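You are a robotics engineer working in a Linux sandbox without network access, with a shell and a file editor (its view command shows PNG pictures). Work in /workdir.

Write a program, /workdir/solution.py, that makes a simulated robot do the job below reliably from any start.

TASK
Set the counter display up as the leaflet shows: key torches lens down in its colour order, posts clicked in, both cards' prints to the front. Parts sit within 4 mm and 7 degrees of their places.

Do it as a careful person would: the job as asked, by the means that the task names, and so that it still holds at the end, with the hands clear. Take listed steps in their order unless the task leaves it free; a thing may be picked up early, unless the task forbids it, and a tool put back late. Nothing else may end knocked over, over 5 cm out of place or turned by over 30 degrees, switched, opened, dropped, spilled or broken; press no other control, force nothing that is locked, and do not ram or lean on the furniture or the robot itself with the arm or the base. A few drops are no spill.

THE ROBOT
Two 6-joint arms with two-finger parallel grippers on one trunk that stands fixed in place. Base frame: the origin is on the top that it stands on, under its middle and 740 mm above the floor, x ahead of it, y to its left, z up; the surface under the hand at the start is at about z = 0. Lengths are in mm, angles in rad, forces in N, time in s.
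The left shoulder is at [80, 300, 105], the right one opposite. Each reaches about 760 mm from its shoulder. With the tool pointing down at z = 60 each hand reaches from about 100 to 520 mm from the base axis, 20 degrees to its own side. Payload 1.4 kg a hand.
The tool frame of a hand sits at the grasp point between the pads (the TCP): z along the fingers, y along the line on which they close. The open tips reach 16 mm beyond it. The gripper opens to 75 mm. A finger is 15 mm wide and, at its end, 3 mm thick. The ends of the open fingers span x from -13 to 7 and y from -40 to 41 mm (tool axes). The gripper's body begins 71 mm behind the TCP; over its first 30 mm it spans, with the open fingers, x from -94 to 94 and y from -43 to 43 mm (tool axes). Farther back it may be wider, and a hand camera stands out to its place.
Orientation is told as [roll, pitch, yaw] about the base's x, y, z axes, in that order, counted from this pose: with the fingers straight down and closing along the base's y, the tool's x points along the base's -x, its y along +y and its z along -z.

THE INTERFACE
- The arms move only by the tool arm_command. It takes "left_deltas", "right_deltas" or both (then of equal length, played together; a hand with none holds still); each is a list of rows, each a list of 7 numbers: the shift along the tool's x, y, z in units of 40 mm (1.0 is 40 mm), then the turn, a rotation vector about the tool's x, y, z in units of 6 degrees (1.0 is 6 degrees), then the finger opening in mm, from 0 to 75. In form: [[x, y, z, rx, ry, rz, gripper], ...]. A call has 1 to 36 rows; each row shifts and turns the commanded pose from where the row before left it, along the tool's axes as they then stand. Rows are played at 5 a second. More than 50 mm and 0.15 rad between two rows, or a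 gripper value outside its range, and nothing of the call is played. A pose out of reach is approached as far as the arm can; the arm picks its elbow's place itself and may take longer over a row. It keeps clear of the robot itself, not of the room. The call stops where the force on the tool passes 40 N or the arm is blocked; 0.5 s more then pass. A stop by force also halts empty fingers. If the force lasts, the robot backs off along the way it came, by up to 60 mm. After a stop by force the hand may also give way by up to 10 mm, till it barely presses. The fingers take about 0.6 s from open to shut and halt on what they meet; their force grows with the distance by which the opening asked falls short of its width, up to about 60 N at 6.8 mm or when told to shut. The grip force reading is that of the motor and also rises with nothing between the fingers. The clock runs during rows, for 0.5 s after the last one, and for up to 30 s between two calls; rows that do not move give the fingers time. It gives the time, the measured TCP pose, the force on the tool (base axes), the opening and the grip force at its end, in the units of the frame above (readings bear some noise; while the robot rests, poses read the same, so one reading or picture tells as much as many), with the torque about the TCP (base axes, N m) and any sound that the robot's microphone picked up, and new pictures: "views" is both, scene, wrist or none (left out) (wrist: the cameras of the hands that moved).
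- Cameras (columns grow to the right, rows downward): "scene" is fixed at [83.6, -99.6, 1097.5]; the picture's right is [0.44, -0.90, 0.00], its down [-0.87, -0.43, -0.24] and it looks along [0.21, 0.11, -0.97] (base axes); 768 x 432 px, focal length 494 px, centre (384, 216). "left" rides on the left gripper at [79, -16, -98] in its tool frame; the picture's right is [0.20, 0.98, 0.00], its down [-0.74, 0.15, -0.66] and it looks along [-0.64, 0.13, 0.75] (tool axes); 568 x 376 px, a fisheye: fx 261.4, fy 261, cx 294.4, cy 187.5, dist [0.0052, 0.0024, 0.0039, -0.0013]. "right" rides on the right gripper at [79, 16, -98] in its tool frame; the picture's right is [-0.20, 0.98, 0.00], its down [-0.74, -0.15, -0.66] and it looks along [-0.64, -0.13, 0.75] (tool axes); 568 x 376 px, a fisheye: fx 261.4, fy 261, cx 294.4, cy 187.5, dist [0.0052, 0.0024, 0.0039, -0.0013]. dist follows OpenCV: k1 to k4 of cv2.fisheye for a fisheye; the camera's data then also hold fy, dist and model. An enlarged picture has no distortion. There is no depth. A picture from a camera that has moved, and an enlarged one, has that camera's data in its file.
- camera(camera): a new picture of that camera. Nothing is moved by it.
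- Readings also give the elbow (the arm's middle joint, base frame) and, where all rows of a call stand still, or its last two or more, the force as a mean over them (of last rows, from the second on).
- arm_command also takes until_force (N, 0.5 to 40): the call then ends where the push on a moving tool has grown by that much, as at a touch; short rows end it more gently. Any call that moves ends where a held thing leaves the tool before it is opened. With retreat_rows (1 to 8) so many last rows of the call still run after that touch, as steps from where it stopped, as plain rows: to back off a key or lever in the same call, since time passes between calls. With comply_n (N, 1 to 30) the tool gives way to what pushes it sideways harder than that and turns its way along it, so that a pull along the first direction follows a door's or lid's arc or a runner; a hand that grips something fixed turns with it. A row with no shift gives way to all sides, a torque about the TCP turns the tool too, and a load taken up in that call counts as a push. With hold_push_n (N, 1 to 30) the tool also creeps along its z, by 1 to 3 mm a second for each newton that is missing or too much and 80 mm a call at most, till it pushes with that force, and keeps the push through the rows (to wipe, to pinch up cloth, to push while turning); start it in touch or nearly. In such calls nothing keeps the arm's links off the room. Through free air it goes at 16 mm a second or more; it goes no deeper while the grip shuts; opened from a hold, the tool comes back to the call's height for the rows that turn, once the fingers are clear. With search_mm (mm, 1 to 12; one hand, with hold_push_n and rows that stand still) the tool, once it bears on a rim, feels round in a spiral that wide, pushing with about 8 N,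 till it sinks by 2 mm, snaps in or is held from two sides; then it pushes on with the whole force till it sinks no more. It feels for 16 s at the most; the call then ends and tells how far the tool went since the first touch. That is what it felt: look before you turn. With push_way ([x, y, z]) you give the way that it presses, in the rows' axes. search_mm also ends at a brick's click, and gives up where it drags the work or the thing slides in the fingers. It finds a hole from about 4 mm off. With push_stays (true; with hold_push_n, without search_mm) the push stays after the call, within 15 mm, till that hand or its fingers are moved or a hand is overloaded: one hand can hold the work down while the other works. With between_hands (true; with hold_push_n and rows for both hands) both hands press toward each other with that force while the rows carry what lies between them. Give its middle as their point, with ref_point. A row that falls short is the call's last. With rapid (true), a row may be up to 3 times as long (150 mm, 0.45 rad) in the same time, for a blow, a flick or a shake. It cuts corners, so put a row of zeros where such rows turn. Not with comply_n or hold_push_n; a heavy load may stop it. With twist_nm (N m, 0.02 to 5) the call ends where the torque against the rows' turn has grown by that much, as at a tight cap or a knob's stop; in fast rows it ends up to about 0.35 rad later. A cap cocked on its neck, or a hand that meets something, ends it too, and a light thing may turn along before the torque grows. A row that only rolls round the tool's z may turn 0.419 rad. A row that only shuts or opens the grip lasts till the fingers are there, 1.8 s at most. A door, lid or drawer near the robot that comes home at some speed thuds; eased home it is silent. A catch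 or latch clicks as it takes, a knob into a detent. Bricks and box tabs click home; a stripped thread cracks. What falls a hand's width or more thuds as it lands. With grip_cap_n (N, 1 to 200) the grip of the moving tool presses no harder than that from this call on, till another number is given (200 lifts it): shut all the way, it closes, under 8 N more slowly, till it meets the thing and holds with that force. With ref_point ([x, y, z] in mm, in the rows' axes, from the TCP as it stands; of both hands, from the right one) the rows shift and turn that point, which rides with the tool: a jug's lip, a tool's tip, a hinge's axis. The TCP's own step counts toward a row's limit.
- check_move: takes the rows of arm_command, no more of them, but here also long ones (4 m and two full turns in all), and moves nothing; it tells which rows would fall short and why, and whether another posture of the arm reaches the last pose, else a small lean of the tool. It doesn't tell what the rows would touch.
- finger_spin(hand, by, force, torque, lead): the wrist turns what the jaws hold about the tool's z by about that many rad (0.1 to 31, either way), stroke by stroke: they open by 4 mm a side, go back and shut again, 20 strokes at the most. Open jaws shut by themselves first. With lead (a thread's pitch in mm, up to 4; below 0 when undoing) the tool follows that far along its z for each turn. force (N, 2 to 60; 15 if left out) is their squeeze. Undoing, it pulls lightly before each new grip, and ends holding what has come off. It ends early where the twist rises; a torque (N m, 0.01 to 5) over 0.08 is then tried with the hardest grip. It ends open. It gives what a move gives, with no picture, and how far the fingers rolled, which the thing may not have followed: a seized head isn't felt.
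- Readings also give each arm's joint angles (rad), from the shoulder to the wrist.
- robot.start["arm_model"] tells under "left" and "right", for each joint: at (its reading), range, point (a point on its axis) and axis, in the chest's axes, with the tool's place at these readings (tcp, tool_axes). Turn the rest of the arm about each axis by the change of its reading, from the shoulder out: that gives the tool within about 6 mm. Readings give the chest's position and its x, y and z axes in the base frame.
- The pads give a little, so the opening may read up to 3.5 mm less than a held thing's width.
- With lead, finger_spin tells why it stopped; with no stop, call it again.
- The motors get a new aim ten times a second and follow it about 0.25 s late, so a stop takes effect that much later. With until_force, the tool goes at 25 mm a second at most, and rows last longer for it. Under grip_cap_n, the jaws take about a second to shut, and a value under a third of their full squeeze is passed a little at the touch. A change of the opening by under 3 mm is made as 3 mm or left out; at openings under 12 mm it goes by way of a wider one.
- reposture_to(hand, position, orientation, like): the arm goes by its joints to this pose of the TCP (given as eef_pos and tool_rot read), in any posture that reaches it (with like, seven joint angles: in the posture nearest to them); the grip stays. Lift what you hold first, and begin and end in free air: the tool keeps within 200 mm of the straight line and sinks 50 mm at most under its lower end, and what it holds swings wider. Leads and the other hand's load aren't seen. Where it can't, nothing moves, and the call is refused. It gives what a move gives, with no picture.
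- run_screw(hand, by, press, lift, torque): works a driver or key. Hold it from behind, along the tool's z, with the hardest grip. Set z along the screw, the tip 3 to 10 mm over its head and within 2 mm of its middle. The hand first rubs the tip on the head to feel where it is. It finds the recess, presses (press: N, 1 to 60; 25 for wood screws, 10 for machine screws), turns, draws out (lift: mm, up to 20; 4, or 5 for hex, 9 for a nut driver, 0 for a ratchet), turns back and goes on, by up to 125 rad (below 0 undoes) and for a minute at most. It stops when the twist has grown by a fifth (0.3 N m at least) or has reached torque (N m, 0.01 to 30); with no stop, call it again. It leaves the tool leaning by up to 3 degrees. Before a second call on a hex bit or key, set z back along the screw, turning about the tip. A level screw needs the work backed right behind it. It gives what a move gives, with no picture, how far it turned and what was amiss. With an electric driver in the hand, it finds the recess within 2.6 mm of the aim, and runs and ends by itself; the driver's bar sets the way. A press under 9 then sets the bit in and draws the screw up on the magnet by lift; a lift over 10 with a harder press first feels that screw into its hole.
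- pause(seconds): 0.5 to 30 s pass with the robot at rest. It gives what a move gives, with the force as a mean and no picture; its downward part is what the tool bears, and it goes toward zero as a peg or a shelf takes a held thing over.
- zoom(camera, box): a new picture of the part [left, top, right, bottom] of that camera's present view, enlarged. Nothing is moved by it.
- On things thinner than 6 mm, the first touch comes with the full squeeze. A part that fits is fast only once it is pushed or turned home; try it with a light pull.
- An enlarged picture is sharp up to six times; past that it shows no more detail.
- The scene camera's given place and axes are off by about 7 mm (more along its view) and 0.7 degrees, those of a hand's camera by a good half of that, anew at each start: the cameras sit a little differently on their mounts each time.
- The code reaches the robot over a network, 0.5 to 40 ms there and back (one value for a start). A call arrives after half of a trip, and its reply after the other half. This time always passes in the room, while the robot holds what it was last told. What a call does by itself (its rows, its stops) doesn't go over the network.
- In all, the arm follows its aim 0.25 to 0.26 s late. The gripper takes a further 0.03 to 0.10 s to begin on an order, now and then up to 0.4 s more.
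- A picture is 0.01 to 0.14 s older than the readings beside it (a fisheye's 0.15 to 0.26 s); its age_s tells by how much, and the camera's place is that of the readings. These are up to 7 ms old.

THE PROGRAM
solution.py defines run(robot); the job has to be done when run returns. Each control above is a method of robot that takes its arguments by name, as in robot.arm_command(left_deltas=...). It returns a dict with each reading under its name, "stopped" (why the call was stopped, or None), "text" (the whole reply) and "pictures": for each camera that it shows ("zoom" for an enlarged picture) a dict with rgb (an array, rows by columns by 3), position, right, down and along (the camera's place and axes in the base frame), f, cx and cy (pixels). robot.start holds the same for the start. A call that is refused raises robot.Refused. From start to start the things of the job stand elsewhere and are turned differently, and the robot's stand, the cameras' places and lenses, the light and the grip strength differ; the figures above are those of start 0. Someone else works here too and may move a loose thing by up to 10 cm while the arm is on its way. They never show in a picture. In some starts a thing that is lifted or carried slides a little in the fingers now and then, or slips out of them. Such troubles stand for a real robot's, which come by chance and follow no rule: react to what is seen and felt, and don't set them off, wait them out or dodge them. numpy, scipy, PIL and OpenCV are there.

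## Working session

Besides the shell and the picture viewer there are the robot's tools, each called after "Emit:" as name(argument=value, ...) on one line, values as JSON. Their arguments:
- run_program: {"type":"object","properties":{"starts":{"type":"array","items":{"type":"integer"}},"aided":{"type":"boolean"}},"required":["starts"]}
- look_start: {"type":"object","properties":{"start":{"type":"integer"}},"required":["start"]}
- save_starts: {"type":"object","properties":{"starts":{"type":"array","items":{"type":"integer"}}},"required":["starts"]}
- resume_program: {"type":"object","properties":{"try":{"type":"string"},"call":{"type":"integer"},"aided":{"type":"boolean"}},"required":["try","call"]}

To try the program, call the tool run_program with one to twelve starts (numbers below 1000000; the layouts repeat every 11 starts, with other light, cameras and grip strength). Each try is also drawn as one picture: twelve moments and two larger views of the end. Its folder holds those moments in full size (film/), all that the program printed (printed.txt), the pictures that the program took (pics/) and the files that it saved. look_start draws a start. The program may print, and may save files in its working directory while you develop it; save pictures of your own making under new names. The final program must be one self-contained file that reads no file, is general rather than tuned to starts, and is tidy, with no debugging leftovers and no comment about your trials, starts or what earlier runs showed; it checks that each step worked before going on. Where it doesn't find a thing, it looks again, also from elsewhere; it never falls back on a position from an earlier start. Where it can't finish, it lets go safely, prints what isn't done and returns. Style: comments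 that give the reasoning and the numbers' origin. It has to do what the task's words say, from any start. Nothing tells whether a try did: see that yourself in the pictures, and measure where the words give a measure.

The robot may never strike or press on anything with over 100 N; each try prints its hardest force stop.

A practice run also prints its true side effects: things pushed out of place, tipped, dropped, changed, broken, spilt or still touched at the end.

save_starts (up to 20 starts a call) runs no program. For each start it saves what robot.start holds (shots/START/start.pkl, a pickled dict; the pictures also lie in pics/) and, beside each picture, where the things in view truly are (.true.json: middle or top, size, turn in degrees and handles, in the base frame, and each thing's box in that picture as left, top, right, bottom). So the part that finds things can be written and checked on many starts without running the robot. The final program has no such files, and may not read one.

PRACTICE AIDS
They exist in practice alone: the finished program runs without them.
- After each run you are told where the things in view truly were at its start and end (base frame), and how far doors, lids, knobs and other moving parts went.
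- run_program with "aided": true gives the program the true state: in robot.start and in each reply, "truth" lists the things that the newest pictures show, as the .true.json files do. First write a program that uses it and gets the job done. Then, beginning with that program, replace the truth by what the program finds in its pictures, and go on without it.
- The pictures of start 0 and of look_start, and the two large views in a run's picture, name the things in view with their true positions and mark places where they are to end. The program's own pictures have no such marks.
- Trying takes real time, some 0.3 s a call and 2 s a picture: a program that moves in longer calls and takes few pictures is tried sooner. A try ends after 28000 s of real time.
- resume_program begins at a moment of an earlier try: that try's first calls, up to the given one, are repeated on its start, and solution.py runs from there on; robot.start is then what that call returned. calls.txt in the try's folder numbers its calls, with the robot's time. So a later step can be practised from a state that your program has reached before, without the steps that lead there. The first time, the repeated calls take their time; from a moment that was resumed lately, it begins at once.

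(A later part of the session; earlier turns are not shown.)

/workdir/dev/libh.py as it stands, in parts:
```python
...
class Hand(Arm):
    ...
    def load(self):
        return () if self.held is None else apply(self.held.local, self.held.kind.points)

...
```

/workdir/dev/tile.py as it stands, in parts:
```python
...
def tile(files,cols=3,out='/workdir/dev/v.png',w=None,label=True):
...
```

```bash
cd /workdir; cat src/g_hand.py; cat dev/hooks.py; cat dev/x_all.py; cat dev/mk.py
```

```text
# ----------------------------------------------------------------------------
# Moving a hand
# ----------------------------------------------------------------------------
def pose_in(reply, side):
    T = shift(*reply[side + "_eef_pos"])
    T[:3, :3] = Rotation.from_euler("xyz", reply[side + "_tool_rot"]).as_matrix()
    return T @ POINTING_DOWN


def camera_in(picture):
    T = shift(*picture["position"])
    T[:3, :3] = Rotation.from_matrix(np.array([picture["right"], picture["down"], picture["along"]]).T).as_matrix()
    return T


def straight(A, B, pace, swing=0.12):
    """Poses from A to B, at most pace mm and swing rad apart."""
    distance, angle = apart(A, B)
    n = int(np.ceil(max(distance / pace, angle / swing, 1)))
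    return [between(A, B, (k + 1) / n) for k in range(n)]


def released(width):
    """The opening that lets go: 4 mm a side, less for a card, which has the torches close behind it."""
    return np.minimum(width + np.minimum(width + 2, 8), 75)


class Hand(Arm):
    """An arm with its controls. It keeps the commanded pose, since rows count from there."""

    # A joint comes to rest this far behind its command (rad); measured on stairs of small steps.
    FRICTION = np.array([0.002, 0.0035, 0.002, 0.004, 0.0045, 0.0045])
    # The joints' springs (N m/rad), from the torques read while pressing.
    STIFFNESS = np.array([80, 80, 80, 10, 10, 10])
    # Points whose travel stands for that of the whole hand.
    OUTLIERS = np.array([(0, 0, 0), (90, 0, -100), (-90, 0, -100), (-44, 0, -200)], float)

    def __init__(self, cell, side, start):
        foot = np.add(start["chest position"], start["arm_model"][side]["point"][0])
        super().__init__(cell.belief, side, shift(*foot[:2].round()))
        self.cell, self.aim, self.ordered = cell, pose_in(start, side), 75.0
        self.droop, self.held_width, self.failures, self.refusals = np.zeros(6), 0.0, 0, []
        self.seats = set()  # those that the held thing came from or is bound for
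        # Drawn back and raised, the left arm also turned away from the work.
        self.rest = np.array([0.5 if side == "left" else 0.0, -0.65, 1.8, 1.25, 0, 0])
        self.take(start)

    def take(self, reply):
        self.read(pose_in(reply, self.side))
        self.opening = reply[self.side + "_gripper_width"]

    def bodies(self):
        """What the cameras see of the arm; the fingers come first."""
        fingers = [Fixture(shape, shift(y=side * self.opening / 2), self) for side, shape in zip((1, -1), FINGER_SHAPES)]
        return fingers + [Fixture(shape, np.eye(4), self) for shape in (WRIST_SHAPE, CAMERA_SHAPES[self.side])] + [
            Fixture(shape, self.frames()[k]) for k, shape in LINK_SHAPES.items()]

    def load(self):
        return () if self.held is None else apply(self.held.local, self.held.kind.points)

    def grasp(self):
        """The present hold, told like one of a kind's grasps."""
        return inv(self.held.local), self.held_width, released(self.held_width), 0.0

    def emptied(self):
        return self.opening < max(self.held_width - 8, 0.4 * self.held_width)

    def command(self, poses, opening=None, **options):
        """Plays poses, given as the motors read them. Returns the last reply."""
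        self.ordered = self.ordered if opening is None else float(np.clip(opening, 0, 75))
        for first in range(0, len(poses), 36):
            part = poses[first:first + 36]
            steps = [to_vector(inv(a) @ b) for a, b in zip([self.aim] + part, part)]
            rows = [[*map(float, d[:3] / 40), *map(float, d[3:] / (6 * DEG)), self.ordered] for d in steps]
            reply = self.cell.call("arm_command", **{self.side + "_deltas": rows}, **options)
            short = "out of reach" in reply["text"]
            if short:
                self.refusals.append(joint_angles(inv(self.home) @ part[-1]))
            # After a stop, a row that fell short or a call that feels its way, the command is where the tool is.
            gave = reply["stopped"] or short or "hold_push_n" in options
            self.aim = self.reading(self.q) if gave else part[-1]
            if self.held is not None and self.emptied():
                raise Trouble(f"the {self.held.name} has left the {self.side} hand")
            if short or (reply["stopped"] and "until_force" not in options):
                raise Trouble(f"the {self.side} arm stopped short: {reply['stopped'] or 'out of reach'}")
        return reply

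    def jaws(self, opening, squeeze=200):
        """Opens to that width, or shuts with that force."""
        self.command([self.aim] * 2, opening, grip_cap_n=squeeze)

    def aim_at(self, pose):
        """The command under which the tool comes to rest at this true pose, and the posture there."""
        q = self.posture(pose)
        if leeway(q) < -0.02:
            raise NoWay(f"the {self.side} arm cannot reach a pose")
        lead = self.droop + self.FRICTION * np.tanh((q - self.q) / 0.004)
        return self.reading(np.clip(q + lead, LOWEST, HIGHEST)), q

    def glide(self, pose, pace=20.0, free=True, **options):
        """Goes straight to a true pose. In free air, what it misses by goes into the next aim."""
        aim, q = self.aim_at(pose)
        reply = self.command(straight(self.aim, aim, pace), **options)
        if free:
            self.droop = np.clip(self.droop + 0.6 * (q - self.q), -0.06, 0.06)
        return reply

    def pressing(self, q, point, force):
        """The command under which the hand, in the postures q, presses straight down at a point: each joint is
        told just so far beyond. A command that merely lay lower would also push sideways, enough to tip the display."""
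        levers = [np.cross(T[..., :3, joint[1]], point - T[..., :3, 3])[..., 2] for T, joint in zip(self.frames_at(q), JOINTS)]
        return q - force * np.stack(levers, -1) / 1000 / self.STIFFNESS

    def strength(self, q, point):
        """The hardest such push (N). The robot takes an arm for blocked that is some 140 mm or 0.5 rad behind its command."""
        forces = np.arange(2, 47, 4)
        aims = np.array([self.pressing(q, point, force) for force in forces])
        lag = inv(self.reading(q)) @ self.reading(aims)
        able = (norm(lag[..., :3, 3], axis=-1) < 135) & (np.trace(lag, axis1=-2, axis2=-1) > 2 + 2 * np.cos(0.5)) & (leeway(aims) > -0.03)
        return forces[np.maximum(able.cumprod(0).sum(0) - 1, 0)]

    def press(self, q, point, force):
        aim = self.reading(np.clip(self.pressing(q, point, force) + self.droop, LOWEST, HIGHEST))
        self.command(straight(self.aim, aim, 8) + [aim] * 2)

    def trace(self, postures):
        """Goes slowly through postures that lie close together."""
        poses = [self.aim]
        for pose in self.reading(np.clip(postures + self.droop, LOWEST, HIGHEST)):
            poses += straight(poses[-1], pose, 15, 0.08)
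        self.command(poses[1:])

    def settle(self, pose, near, point=(0, 0, 0), axis=Z, tries=5):
        """Goes to a pose till a point of the tool is that near to its place, and twice as near across an axis."""
        for _ in range(tries):
            miss = apply(self.pose, point) - apply(pose, point)
            along = miss @ axis
            if norm(miss - along * axis) < near and abs(along) < 2 * near and apart(self.pose, pose)[1] < 0.015 * near:
                return
            self.glide(pose)

    def strides(self, a, b):
        """How far the hand goes (mm) between postures."""
        points = [apply(joint_frames(q)[6], self.OUTLIERS) for q in (a, b)]
        return norm(points[0] - points[1], axis=-1).max(-1)

    def route(self, goal, obstacles, opening, margin=18.0):
        """Postures from here to the goal that keep the margin: the shortest way over a net of trial postures."""
        ends, load = np.array([self.q, goal]), self.load()
        at_ends = self.clearance(ends, obstacles, opening, load=load)

        def spare(q):
            # Close to an end the way needs little more room than the end itself has.
            needed = np.min([0.8 * min(gap, 1.25 * gap) - 1 + 0.2 * self.strides(q, end) for gap, end in zip(at_ends, ends)], 0)
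            return np.minimum(self.clearance(q, obstacles, opening, load=load) - np.minimum(needed, margin),
                              leeway(q) - min(leeway(ends).min() - 0.01, 0.03))

        def leg(a, b):
            return np.linspace(a, b, 3 + int(np.abs(b - a) @ (500, 500, 400, 250, 200, 100) / 20))

        if spare(leg(*ends)).min() > 0:
            return ends
        random, tools = self.cell.random, self.frames_at(ends)[6]
        raised = [moved(T, way * d) for T in tools for way in (Z, -T[:3, 2]) for d in (15, 35, 60, 100, 150)]
        raised = self.posture(np.array(raised))
        for count in (40, 100, 250):
            along = np.clip(random.uniform(-0.3, 1.3, (6 * count, 1)), 0, 1)
            nodes = ends[0] + along * (goal - ends[0]) + random.normal(size=(6 * count, 6)) * random.uniform(0.05, 0.6, (6 * count, 1))
            nodes = np.vstack([raised, nodes])
            nodes = nodes[leeway(nodes) > 0.02]
            nodes = np.vstack([ends, nodes[spare(nodes) > 0][:count]])
            lengths = norm((nodes[:, None] - nodes) * (1, 1, 1, 0.7, 0.7, 0.4), axis=2) + 0.05
            clear = set()
            for _ in range(4 * count):
                total, before = dijkstra(lengths, indices=0, return_predecessors=True)
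                if not np.isfinite(total[1]):
                    break
                way = [1]
                while way[0]:
                    way.insert(0, before[way[0]])
                for a, b in zip(way, way[1:]):
                    if (a, b) not in clear and spare(leg(nodes[a], nodes[b])).min() <= 0:
                        lengths[a, b] = lengths[b, a] = np.inf
                        break
                    clear.add((a, b))
                else:
                    return nodes[way]
        raise NoWay(f"no free way for the {self.side} arm")

    def make_room(self, postures, opening):
        """Parks the other arm if it is idle and in the way of these postures."""
        other = self.cell.other(self)
        if other.held is None and np.abs(other.q - other.rest).max() > 0.1:
            if self.clearance(postures, Obstacles(other.blocks(), -np.inf), opening, load=self.load()).min() < 30:
                other.park()

    def travel(self, goal, opening=None):
        """Goes to a posture round all that is known, more slowly where there is little room."""
        widest = max(opening or 0, self.opening)
        if goal is not self.rest:
            self.make_room(np.linspace(self.q, goal, 20), widest)
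        obstacles = self.cell.obstacles(self, transit=True)
        way, poses = self.route(goal, obstacles, widest), []
        for a, b in zip(way, way[1:]):
            q = np.linspace(a, b, 60)
            tools = self.reading(q)
            pace = np.clip(self.clearance(q[1:], obstacles, widest, load=self.load()) + 10, 15, 45)
            swing = Rotation.from_matrix(np.swapaxes(tools[1:, :3, :3], 1, 2) @ tools[:-1, :3, :3]).magnitude()
            rows = np.maximum.reduce([self.strides(q[1:], q[:-1]) / pace, swing / 0.13, np.full(59, np.abs(b - a).max() / 59 / 0.16)])
            rows = np.r_[0, np.cumsum(rows)] + 1e-9 * np.arange(60)
            # Half a row at each end of a leg eases the start and keeps the late arm from cutting the corner.
            at = np.linspace(0, rows[-1], 2 * int(np.ceil(rows[-1])) + 1)
            t = np.interp(np.r_[at[1::2], rows[-1]], rows, np.linspace(0, 1, 60))
            poses += list(self.reading(a + t[:, None] * (b - a)))
        self.command(straight(self.aim, poses[0], 20) + poses[1:], opening)
        self.droop = np.clip(goal - self.q - self.FRICTION * np.tanh((goal - way[-2]) / 0.004), -0.06, 0.06) * 0.7

    def park(self):
        self.travel(self.rest)

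    def rise(self):
        """From the start straight up over the posts' height; the wrist gets that high only when it leans."""
        self.glide(shift(*self.pose[:2, 3], 210) @ turn(z=self.q[0]) @ turn(y=-20 * DEG) @ POINTING_DOWN)

    def way_out(self, tool, opening):
        """The freest straight way (a vector) on which the open fingers come to a grasp or leave it."""
        self.make_room(self.posture(tool[None]), opening)
        obstacles, back = self.cell.obstacles(self), tool[:3, :3] @ FINGER_BACK
        # Straight back or up is best; else any way will do that keeps the fingers in their planes.
        ways = [back, Z, -tool[:3, 2], unit(Z - tool[:3, 2])] + [(tool @ turn(y=a * DEG))[:3, 2] for a in range(0, 360, 30)]
        options = []
        for (k, way), length in itertools.product(enumerate(ways), (28, 50)):
            q = self.posture(moved(tool, np.outer(np.linspace(0.15, 1, 7), way * length)))
            spare = leeway(q).min()
            if spare > min(0.01, leeway(self.posture(tool))):
                gaps = self.clearance(q, obstacles, opening, True)
                worth = min(gaps.min(), 3) * 2 + min(gaps[-1], 10) / 2 + min(gaps[-1], 25) / 8 + min(spare, 0.1) * 30 + length / 25
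                options.append((worth - 1.5 * (k > 3), way * length))
        worth, way = max(options, key=lambda option: option[0], default=(-np.inf, None))
        if worth < -20:
            raise NoWay(f"the {self.side} arm has no way in or out")
        return way

    def back_out(self):
        """Draws the open fingers back, farther if they are still beside something."""
        for _ in range(3):
            self.glide(moved(self.pose, self.way_out(self.pose, self.opening)), pace=10)
            if self.clearance(self.q[None], self.cell.obstacles(self), self.opening, True)[0] > 6:
                return
"""dev-only instrumentation, appended to the sources in practice runs"""
import builtins,pickle,time,sys,os,traceback
import warnings;warnings.filterwarnings('ignore',message='Gimbal')
np.set_printoptions(precision=2,suppress=True,linewidth=220)
LIMIT=3000
class Dev:
    n=0;calls=0;t=0;log=None;t0=time.time();truth=None;view=None;cell=None
def note(*a):
    if Dev.log is None: Dev.log=open('log.txt','w')
    Dev.log.write('[%d c%d %.0fs] '%(Dev.n,Dev.calls,time.time()-Dev.t0)+' '.join(str(v) for v in a)+'\n');Dev.log.flush()
def brief(T): return '(%.0f %.0f %.0f | %s)'%(*T[:3,3],' '.join('%.0f'%v for v in Rotation.from_matrix(T[:3,:3]).as_euler('xyz',degrees=True)))
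class Wrapped:
    def __init__(s,robot): s.r=robot;s.start=robot.start;s.Refused=robot.Refused;Dev.truth=robot.start.get('truth');RESUME or pickle.dump(robot.start,open('start.pkl','wb'))
    def __getattr__(s,name):
        def f(**k):
            if time.time()-Dev.t0>LIMIT: raise SystemError('too long')
            Dev.calls+=1;r=getattr(s.r,name)(**k);Dev.truth=r.get('truth') or Dev.truth
            if name=='zoom': Dev.picture=r['pictures']['zoom'];Dev.cam=k['camera']
            else:
                Dev.reply={a:b for a,b in r.items() if a not in('pictures','truth')}
                extra=[l for l in r['text'].split('\n') if not l.startswith(('time','left_','right_','chest','left joints','right joints'))]
                if extra or r['stopped']: note('  >>',name,r['stopped'],extra)
            return r
        return f
def overlay(view,marks,x=None):
    b=view.camera.belief;x0=b.x
    if x is not None: b.x=x
    im=getattr(view,'im',None)
    if im is None: im=np.clip(view.rgb[:,:,::-1]*1.15,0,255).astype(np.uint8)
    for m in marks:
        for p,o in zip(m.projection()[0],m.agreement()): cv2.circle(im,tuple(np.round(p*16).astype(int).clip(-99999,99999)),14,(0,255,0) if o else (0,0,255),-1,cv2.LINE_AA,4)
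    b.x=x0;view.im=im;return im
_vi=View.__init__
def _view_init(s,*a):
    _vi(s,*a);Dev.n+=1;s.n=Dev.n;Dev.view=s
View.__init__=_view_init
def snapshot(name=None):
    c=Dev.cell;os.makedirs('snap',exist_ok=True)
    d=dict(x=c.belief.x,P=c.belief.P.astype(np.float64),picture={k:v for k,v in Dev.picture.items() if k!='rgb'},png=cv2.imencode('.png',Dev.picture['rgb'])[1],cam=Dev.cam,truth=Dev.truth,
      things=[(t.name,t.found,t.home,t.slack,None if t.parent is None else (t.parent.side if isinstance(t.parent,Arm) else c.things.index(t.parent))) for t in c.things],
      hands={k:(h.q,h.levers,h.opening,h.camera.home,h.aim,None if h.held is None else c.things.index(h.held)) for k,h in c.hands.items()},scene=c.scene_camera.home,wall=c.side_wall,far_left=c.far_left,tints=c.tints)
    pickle.dump(d,open('snap/%s.pkl'%(name or '%03d'%Dev.n),'wb'))
_cv=Cell.view
def _cell_view(s,*a,**k):
    v=_cv(s,*a,**k);Dev.cell=s;snapshot();return v
Cell.view=_cell_view
_seek=Fit.seek
def _fit_seek(s,*a,**k):
    r=_seek(s,*a,**k)
    if not getattr(Dev,'quiet',False):
        os.makedirs('look',exist_ok=True);im=overlay(s.view,s.marks,s.x);cv2.imwrite('look/%03d.jpg'%s.view.n,im)
        b=s.belief;before=[inv(s.view.camera.pose)@t.pose for t in s.things];x0=b.x;b.x=s.x;after=[inv(s.view.camera.pose)@t.pose for t in s.things];b.x=x0
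        note('  fit',Dev.cam,getattr(s.things[0],'name','finger')+'+'*(len(s.things)-1),'match %.2f surprise %.0f n %d'%(s.match,s.surprise,sum(map(len,s.marks))),'moved',' '.join('%.1f/%.1f'%(apart(p,q)[0],apart(p,q)[1]/DEG) for p,q in zip(before[:1],after)))
    return r
Fit.seek=_fit_seek
_rec=recognise
def recognise(view,groups,spot,wary):
    Dev.quiet=True
    try: _rec(view,groups,spot,wary)
    finally: Dev.quiet=False
    group=([g for g in groups if g[0].found]+groups)[0];r=group[0].found
    f=Fit(view,group,view.camera.belief.P);f.refine(f.start,(.8,));os.makedirs('look',exist_ok=True);cv2.imwrite('look/%03d.jpg'%view.n,overlay(view,f.marks,f.x))
    note('  rec',Dev.cam,group[0].name,spot.round(),r,'match %.2f colour %.2f'%(f.match,colour_match(f)) if r else '',brief(group[0].pose) if r else '');return r
TRUE={'base':'display base','post':'display post','cap':'post cap'}
def versus(t):
    n='key torch' if 'torch' in t.name else TRUE.get(t.name,t.name);c=[x for x in Dev.truth or [] if x['name']==n]
    if not c: return ''
    x=min(c,key=lambda x:norm(x['centre']-t.centre));y=np.arctan2(t.pose[1,0],t.pose[0,0])/DEG
    return 'vs truth %s'%(t.centre-x['centre']).round(1)+('' if 'torch' in n else ' yaw %.1f tilt %s'%((y-x['yaw']+180)%360-180,x['tilt']))

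def _named():
    G=globals();N={}
    for k,v in G.items():
        if isinstance(v,type) and v.__module__==Belief.__module__: N['class',k]=v
    for v in list(G.values())+list(TORCHES.values()):
        if isinstance(v,Kind): N['kind',v.name]=v;N['shape',v.name]=v.shape
    return N
def save(name=None):
    c=Dev.cell;os.makedirs('state',exist_ok=True);ids={id(v):k for k,v in _named().items()};ids[id(c.robot)]=('robot',)
    class P(pickle.Pickler):
        def persistent_id(s,o): return ids.get(id(o))
    with open('state/%s.pkl'%(name or Dev.calls),'wb') as f: P(f).dump((c,Dev.n,Dev.calls,Dev.truth))
def restore(robot,path):
    N=_named();N['robot',]=robot
    class U(pickle.Unpickler):
        def persistent_load(s,k): return N[tuple(k)]
    c,Dev.n,Dev.calls,Dev.truth=U(open(path,'rb')).load();Dev.cell=c;return c

_pr=Hand.press
def _press(s,posture,point,force):
    r=_pr(s,posture,point,force);note('    press',force,'F',Dev.reply[s.side+'_contact_force'],'moved',(s.pose[:3,3]-s.frames_at(posture)[6][:3,3]).round(1),'open',s.opening);return r
Hand.press=_press

def traced(cls,names):
    for name in names:
        def wrap(f,name=name):
            def g(s,*a,**k):
                def show(v): return v.side if isinstance(v,Arm) else v.name if isinstance(v,Thing) else ''
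                note('>',name,*filter(None,map(show,(s,)+a)))
                try: r=f(s,*a,**k)
                except Trouble as e: note('<',name,'TROUBLE',e);raise
                if name in('lower',): note('<',name,r)
                return r
            return g
        setattr(cls,name,wrap(getattr(cls,name)))
traced(Worker,['take','grip','set_in','hand_over','lay_down','move','clear_away','lower','let_go','second_eye','press_home','press_anew']);traced(Hand,['park'])
_ns=Plan.next_step
def _next(s,seat,*a,**k):
    r=_ns(s,seat,*a,**k);note('PLAN',s.thing.name,r[0].side,r[1],'cost %.1f'%s.cost,'at',brief(s.thing.pose),brief(r[2][0]) if r[1]=='take' else '');return r
Plan.next_step=_next
_gl=Hand.glide
def _glide(s,pose,*a,**k):
    r=_gl(s,pose,*a,**k);d=to_vector(inv(pose)@s.pose);note('    glide',s.side,brief(pose),'miss',(s.pose[:3,3]-pose[:3,3]).round(1),'%.1f'%(norm(d[3:])/DEG),'F',r[s.side+'_contact_force'],'open',s.opening);return r
Hand.glide=_glide
_br=Worker.bring
def _bring(s,thing,seat):
    _br(s,thing,seat);d,a=seat.miss(thing);note('DONE',thing.name,'miss %.1f %.1f'%(d,a/DEG),versus(thing))
Worker.bring=_bring
for _n in('take','set_in','hand_over','lay_down'):
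    def _w(f):
        def g(s,*a,**k):
            r=f(s,*a,**k);save();note('STATE',Dev.calls);return r
        return g
    setattr(Worker,_n,_w(getattr(Worker,_n)))

_fo=Cell.follow
def _follow(s,view,things):
    r=_fo(s,view,things)
    if not r: note('  UNSEEN',things[0].name)
    return r
Cell.follow=_follow

def print(*a,**k):
    if a and str(a[0]).endswith('trying again'): note('SAY',*a)
    else: builtins.print(*a,**k)
_run=run
_init=Job.__init__
def _job_init(s,r): _init(s,r);Dev.cell=s
Job.__init__=_job_init
traced(Job,['survey','read_leaflet','place_base','complete','draw_rack_near','return_rack','withdraw']);traced(Worker,['look_over','put_all_down']);traced(Cell,['lose'])
def dump():
    for t in Dev.cell.things: note(t.name,t.known,brief(t.pose),versus(t))
_pb=Job.place_base
def _place_base(s):
    note(s.order);dump();save();note('STATE',Dev.calls);_pb(s);save();note('STATE',Dev.calls)
Job.place_base=_place_base
def run(robot):
    w=Wrapped(robot)
    try:
        if RESUME:
            c=restore(w,RESUME)
            if not any(t.seat and t.parent is not c.rack for t in c.things) and not any(h.held for h in c.hands.values()): c.place_base()
            for k in STAGES: c.fill(*c.places[k])
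            if STAGES[-1]==15: c.complete(c.places);c.return_rack();c.withdraw();print(c.undone(c.places))
        else: _run(w)
    except Exception: note(traceback.format_exc());print('exception')
    finally:
        dump();save('end')
        c=Dev.cell
        print('real %.0f s;'%(time.time()-Dev.t0),'misses',' '.join('%.1f/%.0f'%(s.miss(p)[0],s.miss(p)[1]/DEG) for s,ps in c.places for p in ps if p.seat is s))
"""python3 dev/mk.py STAGES [RESUME]: writes solution.py = sources + hooks + dev/x_all.py"""
import sys;sys.path.insert(0,'/workdir/dev')
from build import source
s=source();open('/workdir/dev/lib.py','w').write(s)
h=open('/workdir/dev/hooks.py').read()
open('/workdir/dev/libh.py','w').write(s+'\n\n'+h)
a=sys.argv[1:]
head='STAGES=list(%s)\nRESUME=%r\n'%(a[0] if a else 'range(16)','/workdir/runs/%s/state/%s.pkl'%(a[1],a[2]) if len(a)>1 else None)
open('/workdir/solution.py','w').write(s+'\n\n'+h+'\n\n'+head+open('/workdir/dev/x_all.py').read())
```

```bash
cd /workdir; cut -c1-200 runs/033_start79/log.txt | head -80; echo ------; cut -c1-200 runs/033_start84/log.txt | head -80
```

```text
[0 c0 0s] > survey
[0 c1 1s]     glide left (398 297 210 | -180 20 180) miss [0.  0.4 0.1] 0.3 F [4.2, 0.5, 3.6] open 75.1
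[1 c3 4s]   fit left finger+ match 0.82 surprise 3 n 838 moved 5.9/0.5
[1 c3 4s] > park left
[1 c5 6s]     glide right (188 -629 210 | 180 20 118) miss [ 2.  -0.3 -1.4] 0.7 F [0.4, -0.6, 0.0] open 75.1
[2 c7 9s]   fit right finger+ match 0.66 surprise 1 n 804 moved 2.4/0.2
[2 c7 9s] > park right
[4 c12 37s]   rec scene leaflet [ 579. -198.   37.] True match 0.81 colour 0.54 (539 -101 0 | -0 -0 -81)
[5 c13 41s]   rec scene cap [471. 121.   8.] True match 0.98 colour 0.99 (467 118 -0 | -0 -0 67)
[6 c14 44s]   rec scene base [ 289. -262.   15.] True match 0.86 colour 1.00 (283 -266 0 | -0 -0 -12)
[7 c15 47s]   rec scene purple torch [273.  47.  11.] True match 0.95 colour 0.87 (232 45 13 | 101 -75 78)
[8 c16 50s]   rec scene green torch [176. -59.  11.] True match 0.97 colour 0.84 (139 -74 13 | 101 -75 98)
[9 c17 52s]   rec scene purple torch [428.  56.  11.] True match 0.97 colour 0.86 (386 51 13 | 101 -75 82)
[10 c18 54s]   rec scene green torch [404. 119.  11.] True match 0.95 colour 0.79 (362 119 13 | 101 -75 72)
[11 c19 57s]   rec scene red torch [440.  -4.  11.] True match 0.96 colour 0.80 (397 -8 13 | 101 -75 78)
[12 c20 62s]   rec scene yellow torch [ 628. -542.   11.] False  
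[13 c21 65s]   rec scene yellow torch [ 410. -108.   11.] True match 0.97 colour 0.51 (371 -128 13 | 101 -75 109)
[14 c22 68s]   rec scene yellow torch [ 302. -122.   11.] True match 0.97 colour 0.49 (264 -138 13 | 101 -75 102)
[16 c24 83s]   rec scene cap [308. 200.   8.] True match 0.91 colour 0.99 (308 201 -0 | -0 -0 17)
[17 c25 85s]   rec scene red torch [215. 121.  11.] True match 0.98 colour 0.77 (185 112 13 | 101 -75 96)
[18 c26 89s]   rec scene tall step [ 453. -521.   23.] True match 0.93 colour 0.94 (450 -517 0 | -0 0 115)
[19 c27 93s]   rec scene low step [ 554. -440.   12.] False  
[22 c31 112s]   rec scene rack [ 574. -471.   13.] True match 0.79 colour 0.72 (545 -462 -0 | 0 -0 -92)
[25 c35 124s]   fit left cap match 0.92 surprise 1 n 346 moved 18.7/2.4
[30 c41 136s]   fit left base match 0.84 surprise 8 n 247 moved 16.1/1.2
[30 c41 137s]   fit left base match 0.80 surprise 4 n 253 moved 16.1/1.2
[30 c41 137s]   fit left base match 0.82 surprise 1 n 248 moved 16.1/1.1
[31 c42 139s]   fit left green torch match 0.93 surprise 1 n 213 moved 1.6/0.1
[33 c44 149s]   rec left low step [ 104. -503.   12.] False  
[35 c47 158s]   rec left low step [272. 651.  12.] False  
[36 c48 163s]   rec left low step [ 67. 393.  12.] False  
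[40 c54 184s]   fit right cap match 0.93 surprise 0 n 268 moved 3.7/0.7
[42 c57 190s]   fit right cap match 0.93 surprise 0 n 389 moved 0.5/0.1
[44 c59 195s]   rec right low step [276. 634.  12.] False  
[47 c63 218s] > park right
[49 c68 246s]   fit left green torch match 0.95 surprise 2 n 281 moved 3.3/0.5
[50 c69 250s]   fit left rack++++ match 0.85 surprise 4 n 1510 moved 4.8/0.5
[50 c69 254s]   fit left rack++++ match 0.84 surprise 2 n 1510 moved 5.5/0.5
[55 c77 276s]   fit left green torch match 0.94 surprise 3 n 257 moved 3.0/0.4
[56 c78 277s]   fit left yellow torch match 0.95 surprise 0 n 292 moved 0.7/0.2
[58 c81 282s]   fit left red torch match 0.80 surprise 3 n 441 moved 3.6/0.6
[59 c82 283s]   fit left purple torch match 0.97 surprise 0 n 301 moved 0.6/0.1
[64 c88 293s]   fit left base match 0.83 surprise 1 n 346 moved 1.4/0.2
[64 c88 294s]   fit left base match 0.86 surprise 0 n 351 moved 1.6/0.2
[66 c90 297s]   rec left low step [ 102. -505.   12.] False  
[67 c92 303s]   fit left rack++++ match 0.80 surprise 2 n 1286 moved 3.4/0.2
[67 c92 309s]   fit left rack++++ match 0.81 surprise 1 n 1293 moved 3.9/0.2
[68 c93 311s]   fit left green torch match 0.94 surprise 0 n 238 moved 0.6/0.0
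[73 c99 321s]   fit right purple torch match 0.97 surprise 1 n 255 moved 2.7/0.4
[74 c100 321s]   fit right red torch match 0.98 surprise 0 n 290 moved 0.7/0.2
[76 c103 326s]   fit right green torch match 0.98 surprise 3 n 304 moved 3.5/0.5
[77 c104 327s]   fit right purple torch match 0.98 surprise 1 n 365 moved 0.6/0.1
[78 c105 328s] < survey TROUBLE not found: low step
[78 c105 328s] > withdraw
[78 c105 328s] > put_all_down
[78 c105 328s] > park left
[78 c106 330s] > park right
[78 c107 333s] leaflet True (514 -107 0 | -0 -0 -81) 
[78 c107 333s] rack True (531 -467 0 | -0 -0 -92) 
[78 c107 333s] base True (269 -270 -0 | 0 0 -12) vs truth [-0.   2.9 -0. ] yaw 0.1 tilt 0
[78 c107 333s] tall step True (434 -521 0 | -0 0 115) vs truth [ 2.3  4.4 -0.5] yaw -179.5 tilt 0
[78 c107 333s] low step False (114 -500 23 | -180 0 120) vs truth [15.3 -7.2 -0.5] yaw 166.0 tilt 0
[78 c107 333s] red torch True (385 -9 13 | 101 -75 78) vs truth [-2.2  4.   0.3]
[78 c107 333s] yellow torch True (357 -129 13 | 101 -75 109) vs truth [-0.8  3.5  0.3]
[78 c107 333s] green torch True (126 -74 13 | 101 -75 98) vs truth [-2.   1.3  0.3]
[78 c107 333s] purple torch True (220 43 13 | 101 -75 77) vs truth [-3.1  2.5  0.3]
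[78 c107 333s] red torch True (173 111 13 | 101 -75 96) vs truth [-2.7  1.6  0.3]
[78 c107 333s] yellow torch True (250 -139 13 | 101 -75 102) vs truth [-1.5  2.5  0.3]
[78 c107 333s] green torch True (350 117 13 | 101 -75 72) vs truth [-3.2  3.2  0.3]
[78 c107 333s] purple torch True (373 49 13 | 101 -75 82) vs truth [-2.5  3.7  0.3]
[78 c107 333s] cap True (448 116 -0 | -0 -0 67) vs truth [-3.7  5.  -0. ] yaw 0.9 tilt 0
[78 c107 333s] cap True (297 200 -0 | 0 -0 17) vs truth [-4.1  3.9 -0. ] yaw 0.6 tilt 0
[78 c107 333s] post True (534 -367 6 | -0 -0 -92) vs truth [ 0.5  4.9 -0.5] yaw 0.8 tilt 0
[78 c107 333s] post True (527 -567 6 | -0 0 -92) vs truth [  -7.2 -195.2   -0.5] yaw 0.9 tilt 0
[78 c107 333s] header card True (583 -469 6 | 0 -0 -92) vs truth [ 1.3  6.1 -0. ] yaw 1.0 tilt 0
[78 c107 333s] price card True (530 -467 6 | 0 -0 -92) vs truth [ 1.4  4.8 -0. ] yaw 1.0 tilt 0
------
[0 c0 0s] > survey
[0 c1 1s]     glide left (396 296 210 | 180 20 180) miss [0.2 0.4 0.3] 0.3 F [-1.9, 0.1, -1.2] open 75.1
[1 c3 3s]   fit left finger+ match 0.81 surprise 2 n 623 moved 5.5/0.3
[1 c3 3s] > park left
[1 c5 5s]     glide right (398 -304 210 | 180 20 180) miss [-0.5  2.7  0.6] 0.3 F [0.2, -0.1, -2.3] open 75.1
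[2 c7 7s]   fit right finger+ match 0.81 surprise 3 n 803 moved 6.6/0.3
[2 c7 7s] > park right
[4 c10 25s]   rec scene rack [ 451. -429.   13.] True match 0.69 colour 0.78 (423 -393 -0 | 0 -0 -115)
[5 c11 27s]   rec scene leaflet [ 512. -133.   37.] True match 0.73 colour 0.58 (488 -19 -0 | 0 0 -90)
[6 c12 30s]   rec scene base [ 265. -233.   15.] True match 0.73 colour 0.94 (262 -224 -0 | -0 0 -92)
[7 c13 34s]   rec scene yellow torch [ 118. -103.   11.] True match 0.98 colour 0.52 (87 -102 13 | 101 -75 96)
[8 c14 37s]   rec scene yellow torch [320. -55.  11.] True match 0.94 colour 0.70 (292 -31 13 | 101 -75 55)
[9 c15 40s]   rec scene cap [ 444. -160.    8.] True match 0.96 colour 0.54 (443 -149 -0 | 0 0 35)
[10 c16 43s]   rec scene red torch [415.  -6.  11.] True match 0.96 colour 0.81 (384 -2 13 | 101 -75 90)
[11 c17 48s]   rec scene cap [  91. -309.    8.] False  
[12 c18 55s]   rec scene low step [ 269. -488.   12.] True match 0.77 colour 0.63 (274 -494 0 | 0 0 112)
[14 c20 71s]   rec scene cap [430.  85.   8.] True match 0.96 colour 0.86 (430 85 -0 | 0 -0 68)
[15 c21 73s]   rec scene purple torch [122.  33.  11.] True match 0.98 colour 0.88 (96 15 13 | 101 -75 112)
[16 c22 75s]   rec scene green torch [234.  12.  11.] True match 0.98 colour 0.79 (204 6 13 | 101 -75 89)
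[17 c23 77s]   rec scene purple torch [322. 150.  11.] True match 0.93 colour 0.87 (297 165 13 | 101 -75 46)
[18 c24 80s]   rec scene green torch [417. 195.  11.] True match 0.96 colour 0.81 (385 190 13 | 101 -75 89)
[22 c30 95s]   rec scene red torch [159. 205.  11.] True match 0.96 colour 0.70 (131 194 13 | 101 -75 97)
[25 c34 109s]   rec left tall step [210. 695.  24.] False  
[29 c39 122s]   fit right purple torch match 0.97 surprise 1 n 238 moved 7.7/2.7
[30 c40 123s]   fit right green torch match 0.98 surprise 1 n 270 moved 1.9/0.6
[32 c42 130s]   rec right tall step [491. 785.  24.] False  
[33 c44 135s]   fit right yellow torch match 0.98 surprise 6 n 271 moved 9.7/0.9
[34 c45 137s]   fit right red torch match 0.98 surprise 1 n 291 moved 1.3/0.3
[39 c52 154s]   fit left base match 0.88 surprise 2 n 413 moved 10.3/2.1
[40 c53 155s]   fit left yellow torch match 0.96 surprise 4 n 388 moved 3.9/0.3
[42 c56 163s]   fit left base match 0.88 surprise 1 n 278 moved 1.3/0.2
[43 c57 165s]   fit left purple torch match 0.94 surprise 4 n 233 moved 2.2/0.2
[49 c65 192s]   fit left base match 0.87 surprise 2 n 282 moved 3.7/0.4
[50 c66 193s]   fit left purple torch match 0.98 surprise 4 n 376 moved 2.3/0.2
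[55 c72 210s]   fit right purple torch match 0.98 surprise 0 n 274 moved 0.9/0.2
[56 c73 211s]   fit right green torch match 0.96 surprise 1 n 258 moved 0.9/0.1
[58 c76 221s]   fit right yellow torch match 0.96 surprise 3 n 292 moved 4.8/0.9
[59 c77 222s]   fit right purple torch match 0.97 surprise 2 n 233 moved 1.6/0.3
[64 c83 233s]   fit right yellow torch match 0.90 surprise 0 n 330 moved 0.7/0.1
[65 c84 235s]   fit right purple torch match 0.89 surprise 1 n 359 moved 1.2/0.2
[67 c87 242s]   fit left base match 0.88 surprise 1 n 274 moved 1.4/0.2
[68 c88 243s]   fit left purple torch match 0.98 surprise 2 n 375 moved 1.5/0.1
[72 c92 251s] > park left
[73 c95 257s]   fit right base match 0.74 surprise 1 n 227 moved 1.5/0.2
[73 c95 258s]   fit right base match 0.77 surprise 1 n 445 moved 1.9/0.1
[73 c95 259s]   fit right base match 0.79 surprise 1 n 439 moved 4.1/0.4
[74 c96 260s]   fit right yellow torch match 0.93 surprise 1 n 366 moved 0.8/0.1
[76 c99 269s]   fit right red torch match 0.96 surprise 2 n 442 moved 2.5/0.5
[77 c100 273s] < survey TROUBLE not found: tall step
[77 c100 273s] > withdraw
[77 c100 273s] > put_all_down
[77 c100 273s] > park left
[77 c101 274s] > park right
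[77 c102 276s] leaflet True (493 -30 -0 | 0 0 -90) 
[77 c102 276s] rack True (426 -405 -0 | 0 -0 -116) 
[77 c102 276s] base True (265 -234 -0 | -0 0 -93) vs truth [-5.  4. -0.] yaw -0.6 tilt 0
[77 c102 276s] tall step False (532 796 20 | 90 0 -90) vs truth [ 233.5 1285.4   -4. ] yaw -22.0 tilt 0
[77 c102 276s] low step True (274 -503 0 | 0 0 112) vs truth [244.9 -18.9  -0.5] yaw 165.7 tilt 0
[77 c102 276s] red torch True (386 -11 13 | 101 -75 89) vs truth [-3.8  1.9  0.3]
[77 c102 276s] yellow torch True (90 -109 13 | 101 -75 96) vs truth [-3.5  2.4  0.3]
[77 c102 276s] green torch True (206 -2 13 | 101 -75 89) vs truth [-3.4  2.1  0.3]
[77 c102 276s] purple torch True (98 7 13 | 101 -75 112) vs truth [-2.3  1.9  0.3]
[77 c102 276s] red torch True (134 188 13 | 101 -75 97) vs truth [-1.5  0.8  0.3]
[77 c102 276s] yellow torch True (295 -40 13 | 101 -75 54) vs truth [-3.6  2.1  0.3]
[77 c102 276s] green torch True (388 181 13 | 101 -75 89) vs truth [-3.   0.4  0.3]
[77 c102 276s] purple torch True (300 157 13 | 101 -75 46) vs truth [-2.6  1.   0.3]
[77 c102 276s] cap True (446 -159 -0 | -0 -0 34) vs truth [-5.4  4.  -0. ] yaw -0.7 tilt 0
[77 c102 276s] cap True (433 76 -0 | -0 -0 68) vs truth [-3.8  1.9 -0. ] yaw 0.1 tilt 0
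[77 c102 276s] post True (469 -315 6 | 0 -0 -116) vs truth [-9.9 11.6 -0.5] yaw 0.5 tilt 0
[77 c102 276s] post True (383 -495 6 | 0 -0 -116) vs truth [ -95.3 -169.3   -0.5] yaw 0.5 tilt 0
[77 c102 276s] header card True (472 -428 6 | -0 0 -116) vs truth [-7.5 10.3  0. ] yaw 0.4 tilt 0
[77 c102 276s] price card True (425 -405 6 | 1 0 -115) vs truth [-6.9  9.1 -0. ] yaw 0.5 tilt 5
```

```bash
cd /workdir; ls runs/033_start79/pics | head -30; cat dev/tile.py; cat dev/snap.py; cat tmp/t2.py
```

```text
000_left.json
000_left.png
000_right.json
000_right.png
000_scene.json
000_scene.png
003_zoom.json
003_zoom.png
008_zoom.json
008_zoom.png
014_zoom.json
014_zoom.png
015_zoom.json
015_zoom.png
016_zoom.json
016_zoom.png
017_zoom.json
017_zoom.png
019_zoom.json
019_zoom.png
020_zoom.json
020_zoom.png
021_zoom.json
021_zoom.png
022_zoom.json
022_zoom.png
023_zoom.json
023_zoom.png
024_zoom.json
024_zoom.png
import sys,cv2,numpy as np
def tile(files,cols=3,out='/workdir/dev/v.png',w=None,label=True):
    ims=[cv2.imread(f) if isinstance(f,str) else f for f in files]
    if w: ims=[cv2.resize(i,(w,int(i.shape[0]*w/i.shape[1])),interpolation=cv2.INTER_AREA if w<i.shape[1] else cv2.INTER_CUBIC) for i in ims]
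    W=max(i.shape[1] for i in ims);H=max(i.shape[0] for i in ims)
    rows=(len(ims)+cols-1)//cols
    M=np.zeros((rows*H,cols*W,3),np.uint8)
    for k,i in enumerate(ims):
        y,x=k//cols*H,k%cols*W
        M[y:y+i.shape[0],x:x+i.shape[1]]=i
        if label and isinstance(files[k],str): cv2.putText(M,files[k].split('/')[-1][:-4],(x+4,y+16),0,.5,(0,0,255),1)
    cv2.imwrite(out,M)
if __name__=='__main__':
    tile(sys.argv[3:],int(sys.argv[1]),w=int(sys.argv[2]))
"""load a snapshot of the belief with its picture"""
import sys,os,re,pickle;sys.path.insert(0,'/workdir/dev')
import libh as L
from libh import *
from fake import Fake
def kinds(): 
    K={}
    for v in list(vars(L).values())+list(L.TORCHES.values()):
        if isinstance(v,L.Kind): K[v.name]=v
    return K
def load(path):
    d=pickle.load(open(path,'rb'));run=os.path.dirname(os.path.dirname(os.path.abspath(path)))
    f=run+'/start.pkl'
    if not os.path.exists(f): f='/workdir/shots/%s/start.pkl'%run.split('start')[-1]
    r=Fake(f,L);c=Cell(r);K=kinds();Dev.cell=c;Dev.truth=d['truth']
    for name,found,home,slack,parent in d['things']:
        t=c.add(K[name]);t.found,t.home,t.slack=found,home,slack
    for t,(*_,parent) in zip(c.things,d['things']): t.parent=c.hands[parent] if isinstance(parent,str) else None if parent is None else c.things[parent]
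    if len(d['x'])<len(c.belief.x):
        keep=np.r_[0:c.left.lens.part.start,c.right.lens.part.stop:len(c.belief.x)];x=c.belief.x.copy();P=c.belief.P.copy();x[keep]=d['x'];P[np.ix_(keep,keep)]=d['P'];d['x'],d['P']=x,P
    c.belief.x,c.belief.P=d['x'],d['P'];c.scene_camera.home=d['scene'];c.side_wall=d['wall'];c.far_left=d.get('far_left');c.tints=d.get('tints',{})
    for k,(q,lev,op,cam,aim,held) in d['hands'].items():
        h=c.hands[k];h.q,h.levers,h.opening,h.camera.home,h.aim=q,lev,op,cam,aim;h.held=None if held is None else c.things[held]
        r.T[k]=h.reading(q);r.g[k]=op
    pic=dict(d['picture'],rgb=cv2.imdecode(d['png'],1));Dev.picture=pic;Dev.cam=d['cam']
    return c,View(pic,c.scene_camera if d['cam']=='scene' else c.hands[d['cam']].lens,c.bodies(),c.tints.get(d['cam'],0.))
def true_pose(name,k=0):
    t=[t for t in Dev.truth if t['name']==name][k];return shift(*t['centre'][:2],t['foot_top_z'][0])@turn(z=t['yaw']*DEG)
import sys,glob;sys.path.insert(0,'/workdir/dev')
from snap import *
import libh
def test(run,name,ks):
  for k in ks:
    try: c,v=load('/workdir/runs/%s/snap/%03d.pkl'%(run,k))
    except FileNotFoundError: continue
    t=[t for t in c.things if t.name==name and not t.found]
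    if not t: continue
    t=t[0];t.fell=True
    tr=[x for x in Dev.truth if name in x['name']]
    c.close_view=lambda hand,things,margin=12:v
    t0=time.time()
    c.discover(None,v,[t],0)
    print(run,k,Dev.cam,'found' if t.found else 'NOT',(t.centre.round(),'tilt',round(np.degrees(np.arccos(t.pose[2,2]))),'yaw',round(yaw_of(t.pose)/DEG)) if t.found else '',[(x['centre'],x.get('tilt'),x['yaw']) for x in tr],round(time.time()-t0,1))
if __name__=='__main__':
    test('032_start67','header card',[216,217,232,238,423,581])
    test('032_start74','header card',[172,173,185,188,363,548])
    test('032_start66','header card',[265,266,280,436])
    test('032_start64','header card',range(238,256))
    test('032_start73','header card',range(196,206))
    test('032_start73','price card',range(256,266))
    test('032_start68','price card',range(274,290))
    test('031_start55','header card',[])
```

```bash
cd /workdir; cat > tmp/sv.py <<'E'
import sys,pickle,cv2,numpy as np
sys.path.insert(0,'/workdir/dev')
from tile import tile
run=sys.argv[1];ims=[]
for k in sys.argv[2:]:
    d=pickle.load(open('/workdir/runs/%s/snap/%03d.pkl'%(run,int(k)),'rb'))
    im=cv2.imdecode(d['png'],1)[:,:,::-1].copy();cv2.putText(im,k+d['cam'],(5,40),0,1.2,(0,0,255),2);ims.append(im)
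tile(ims,3,w=520)
E
python3 tmp/sv.py 033_start79 3 20 21 37 45 46 51 60 69
```

```text
(no output)
```

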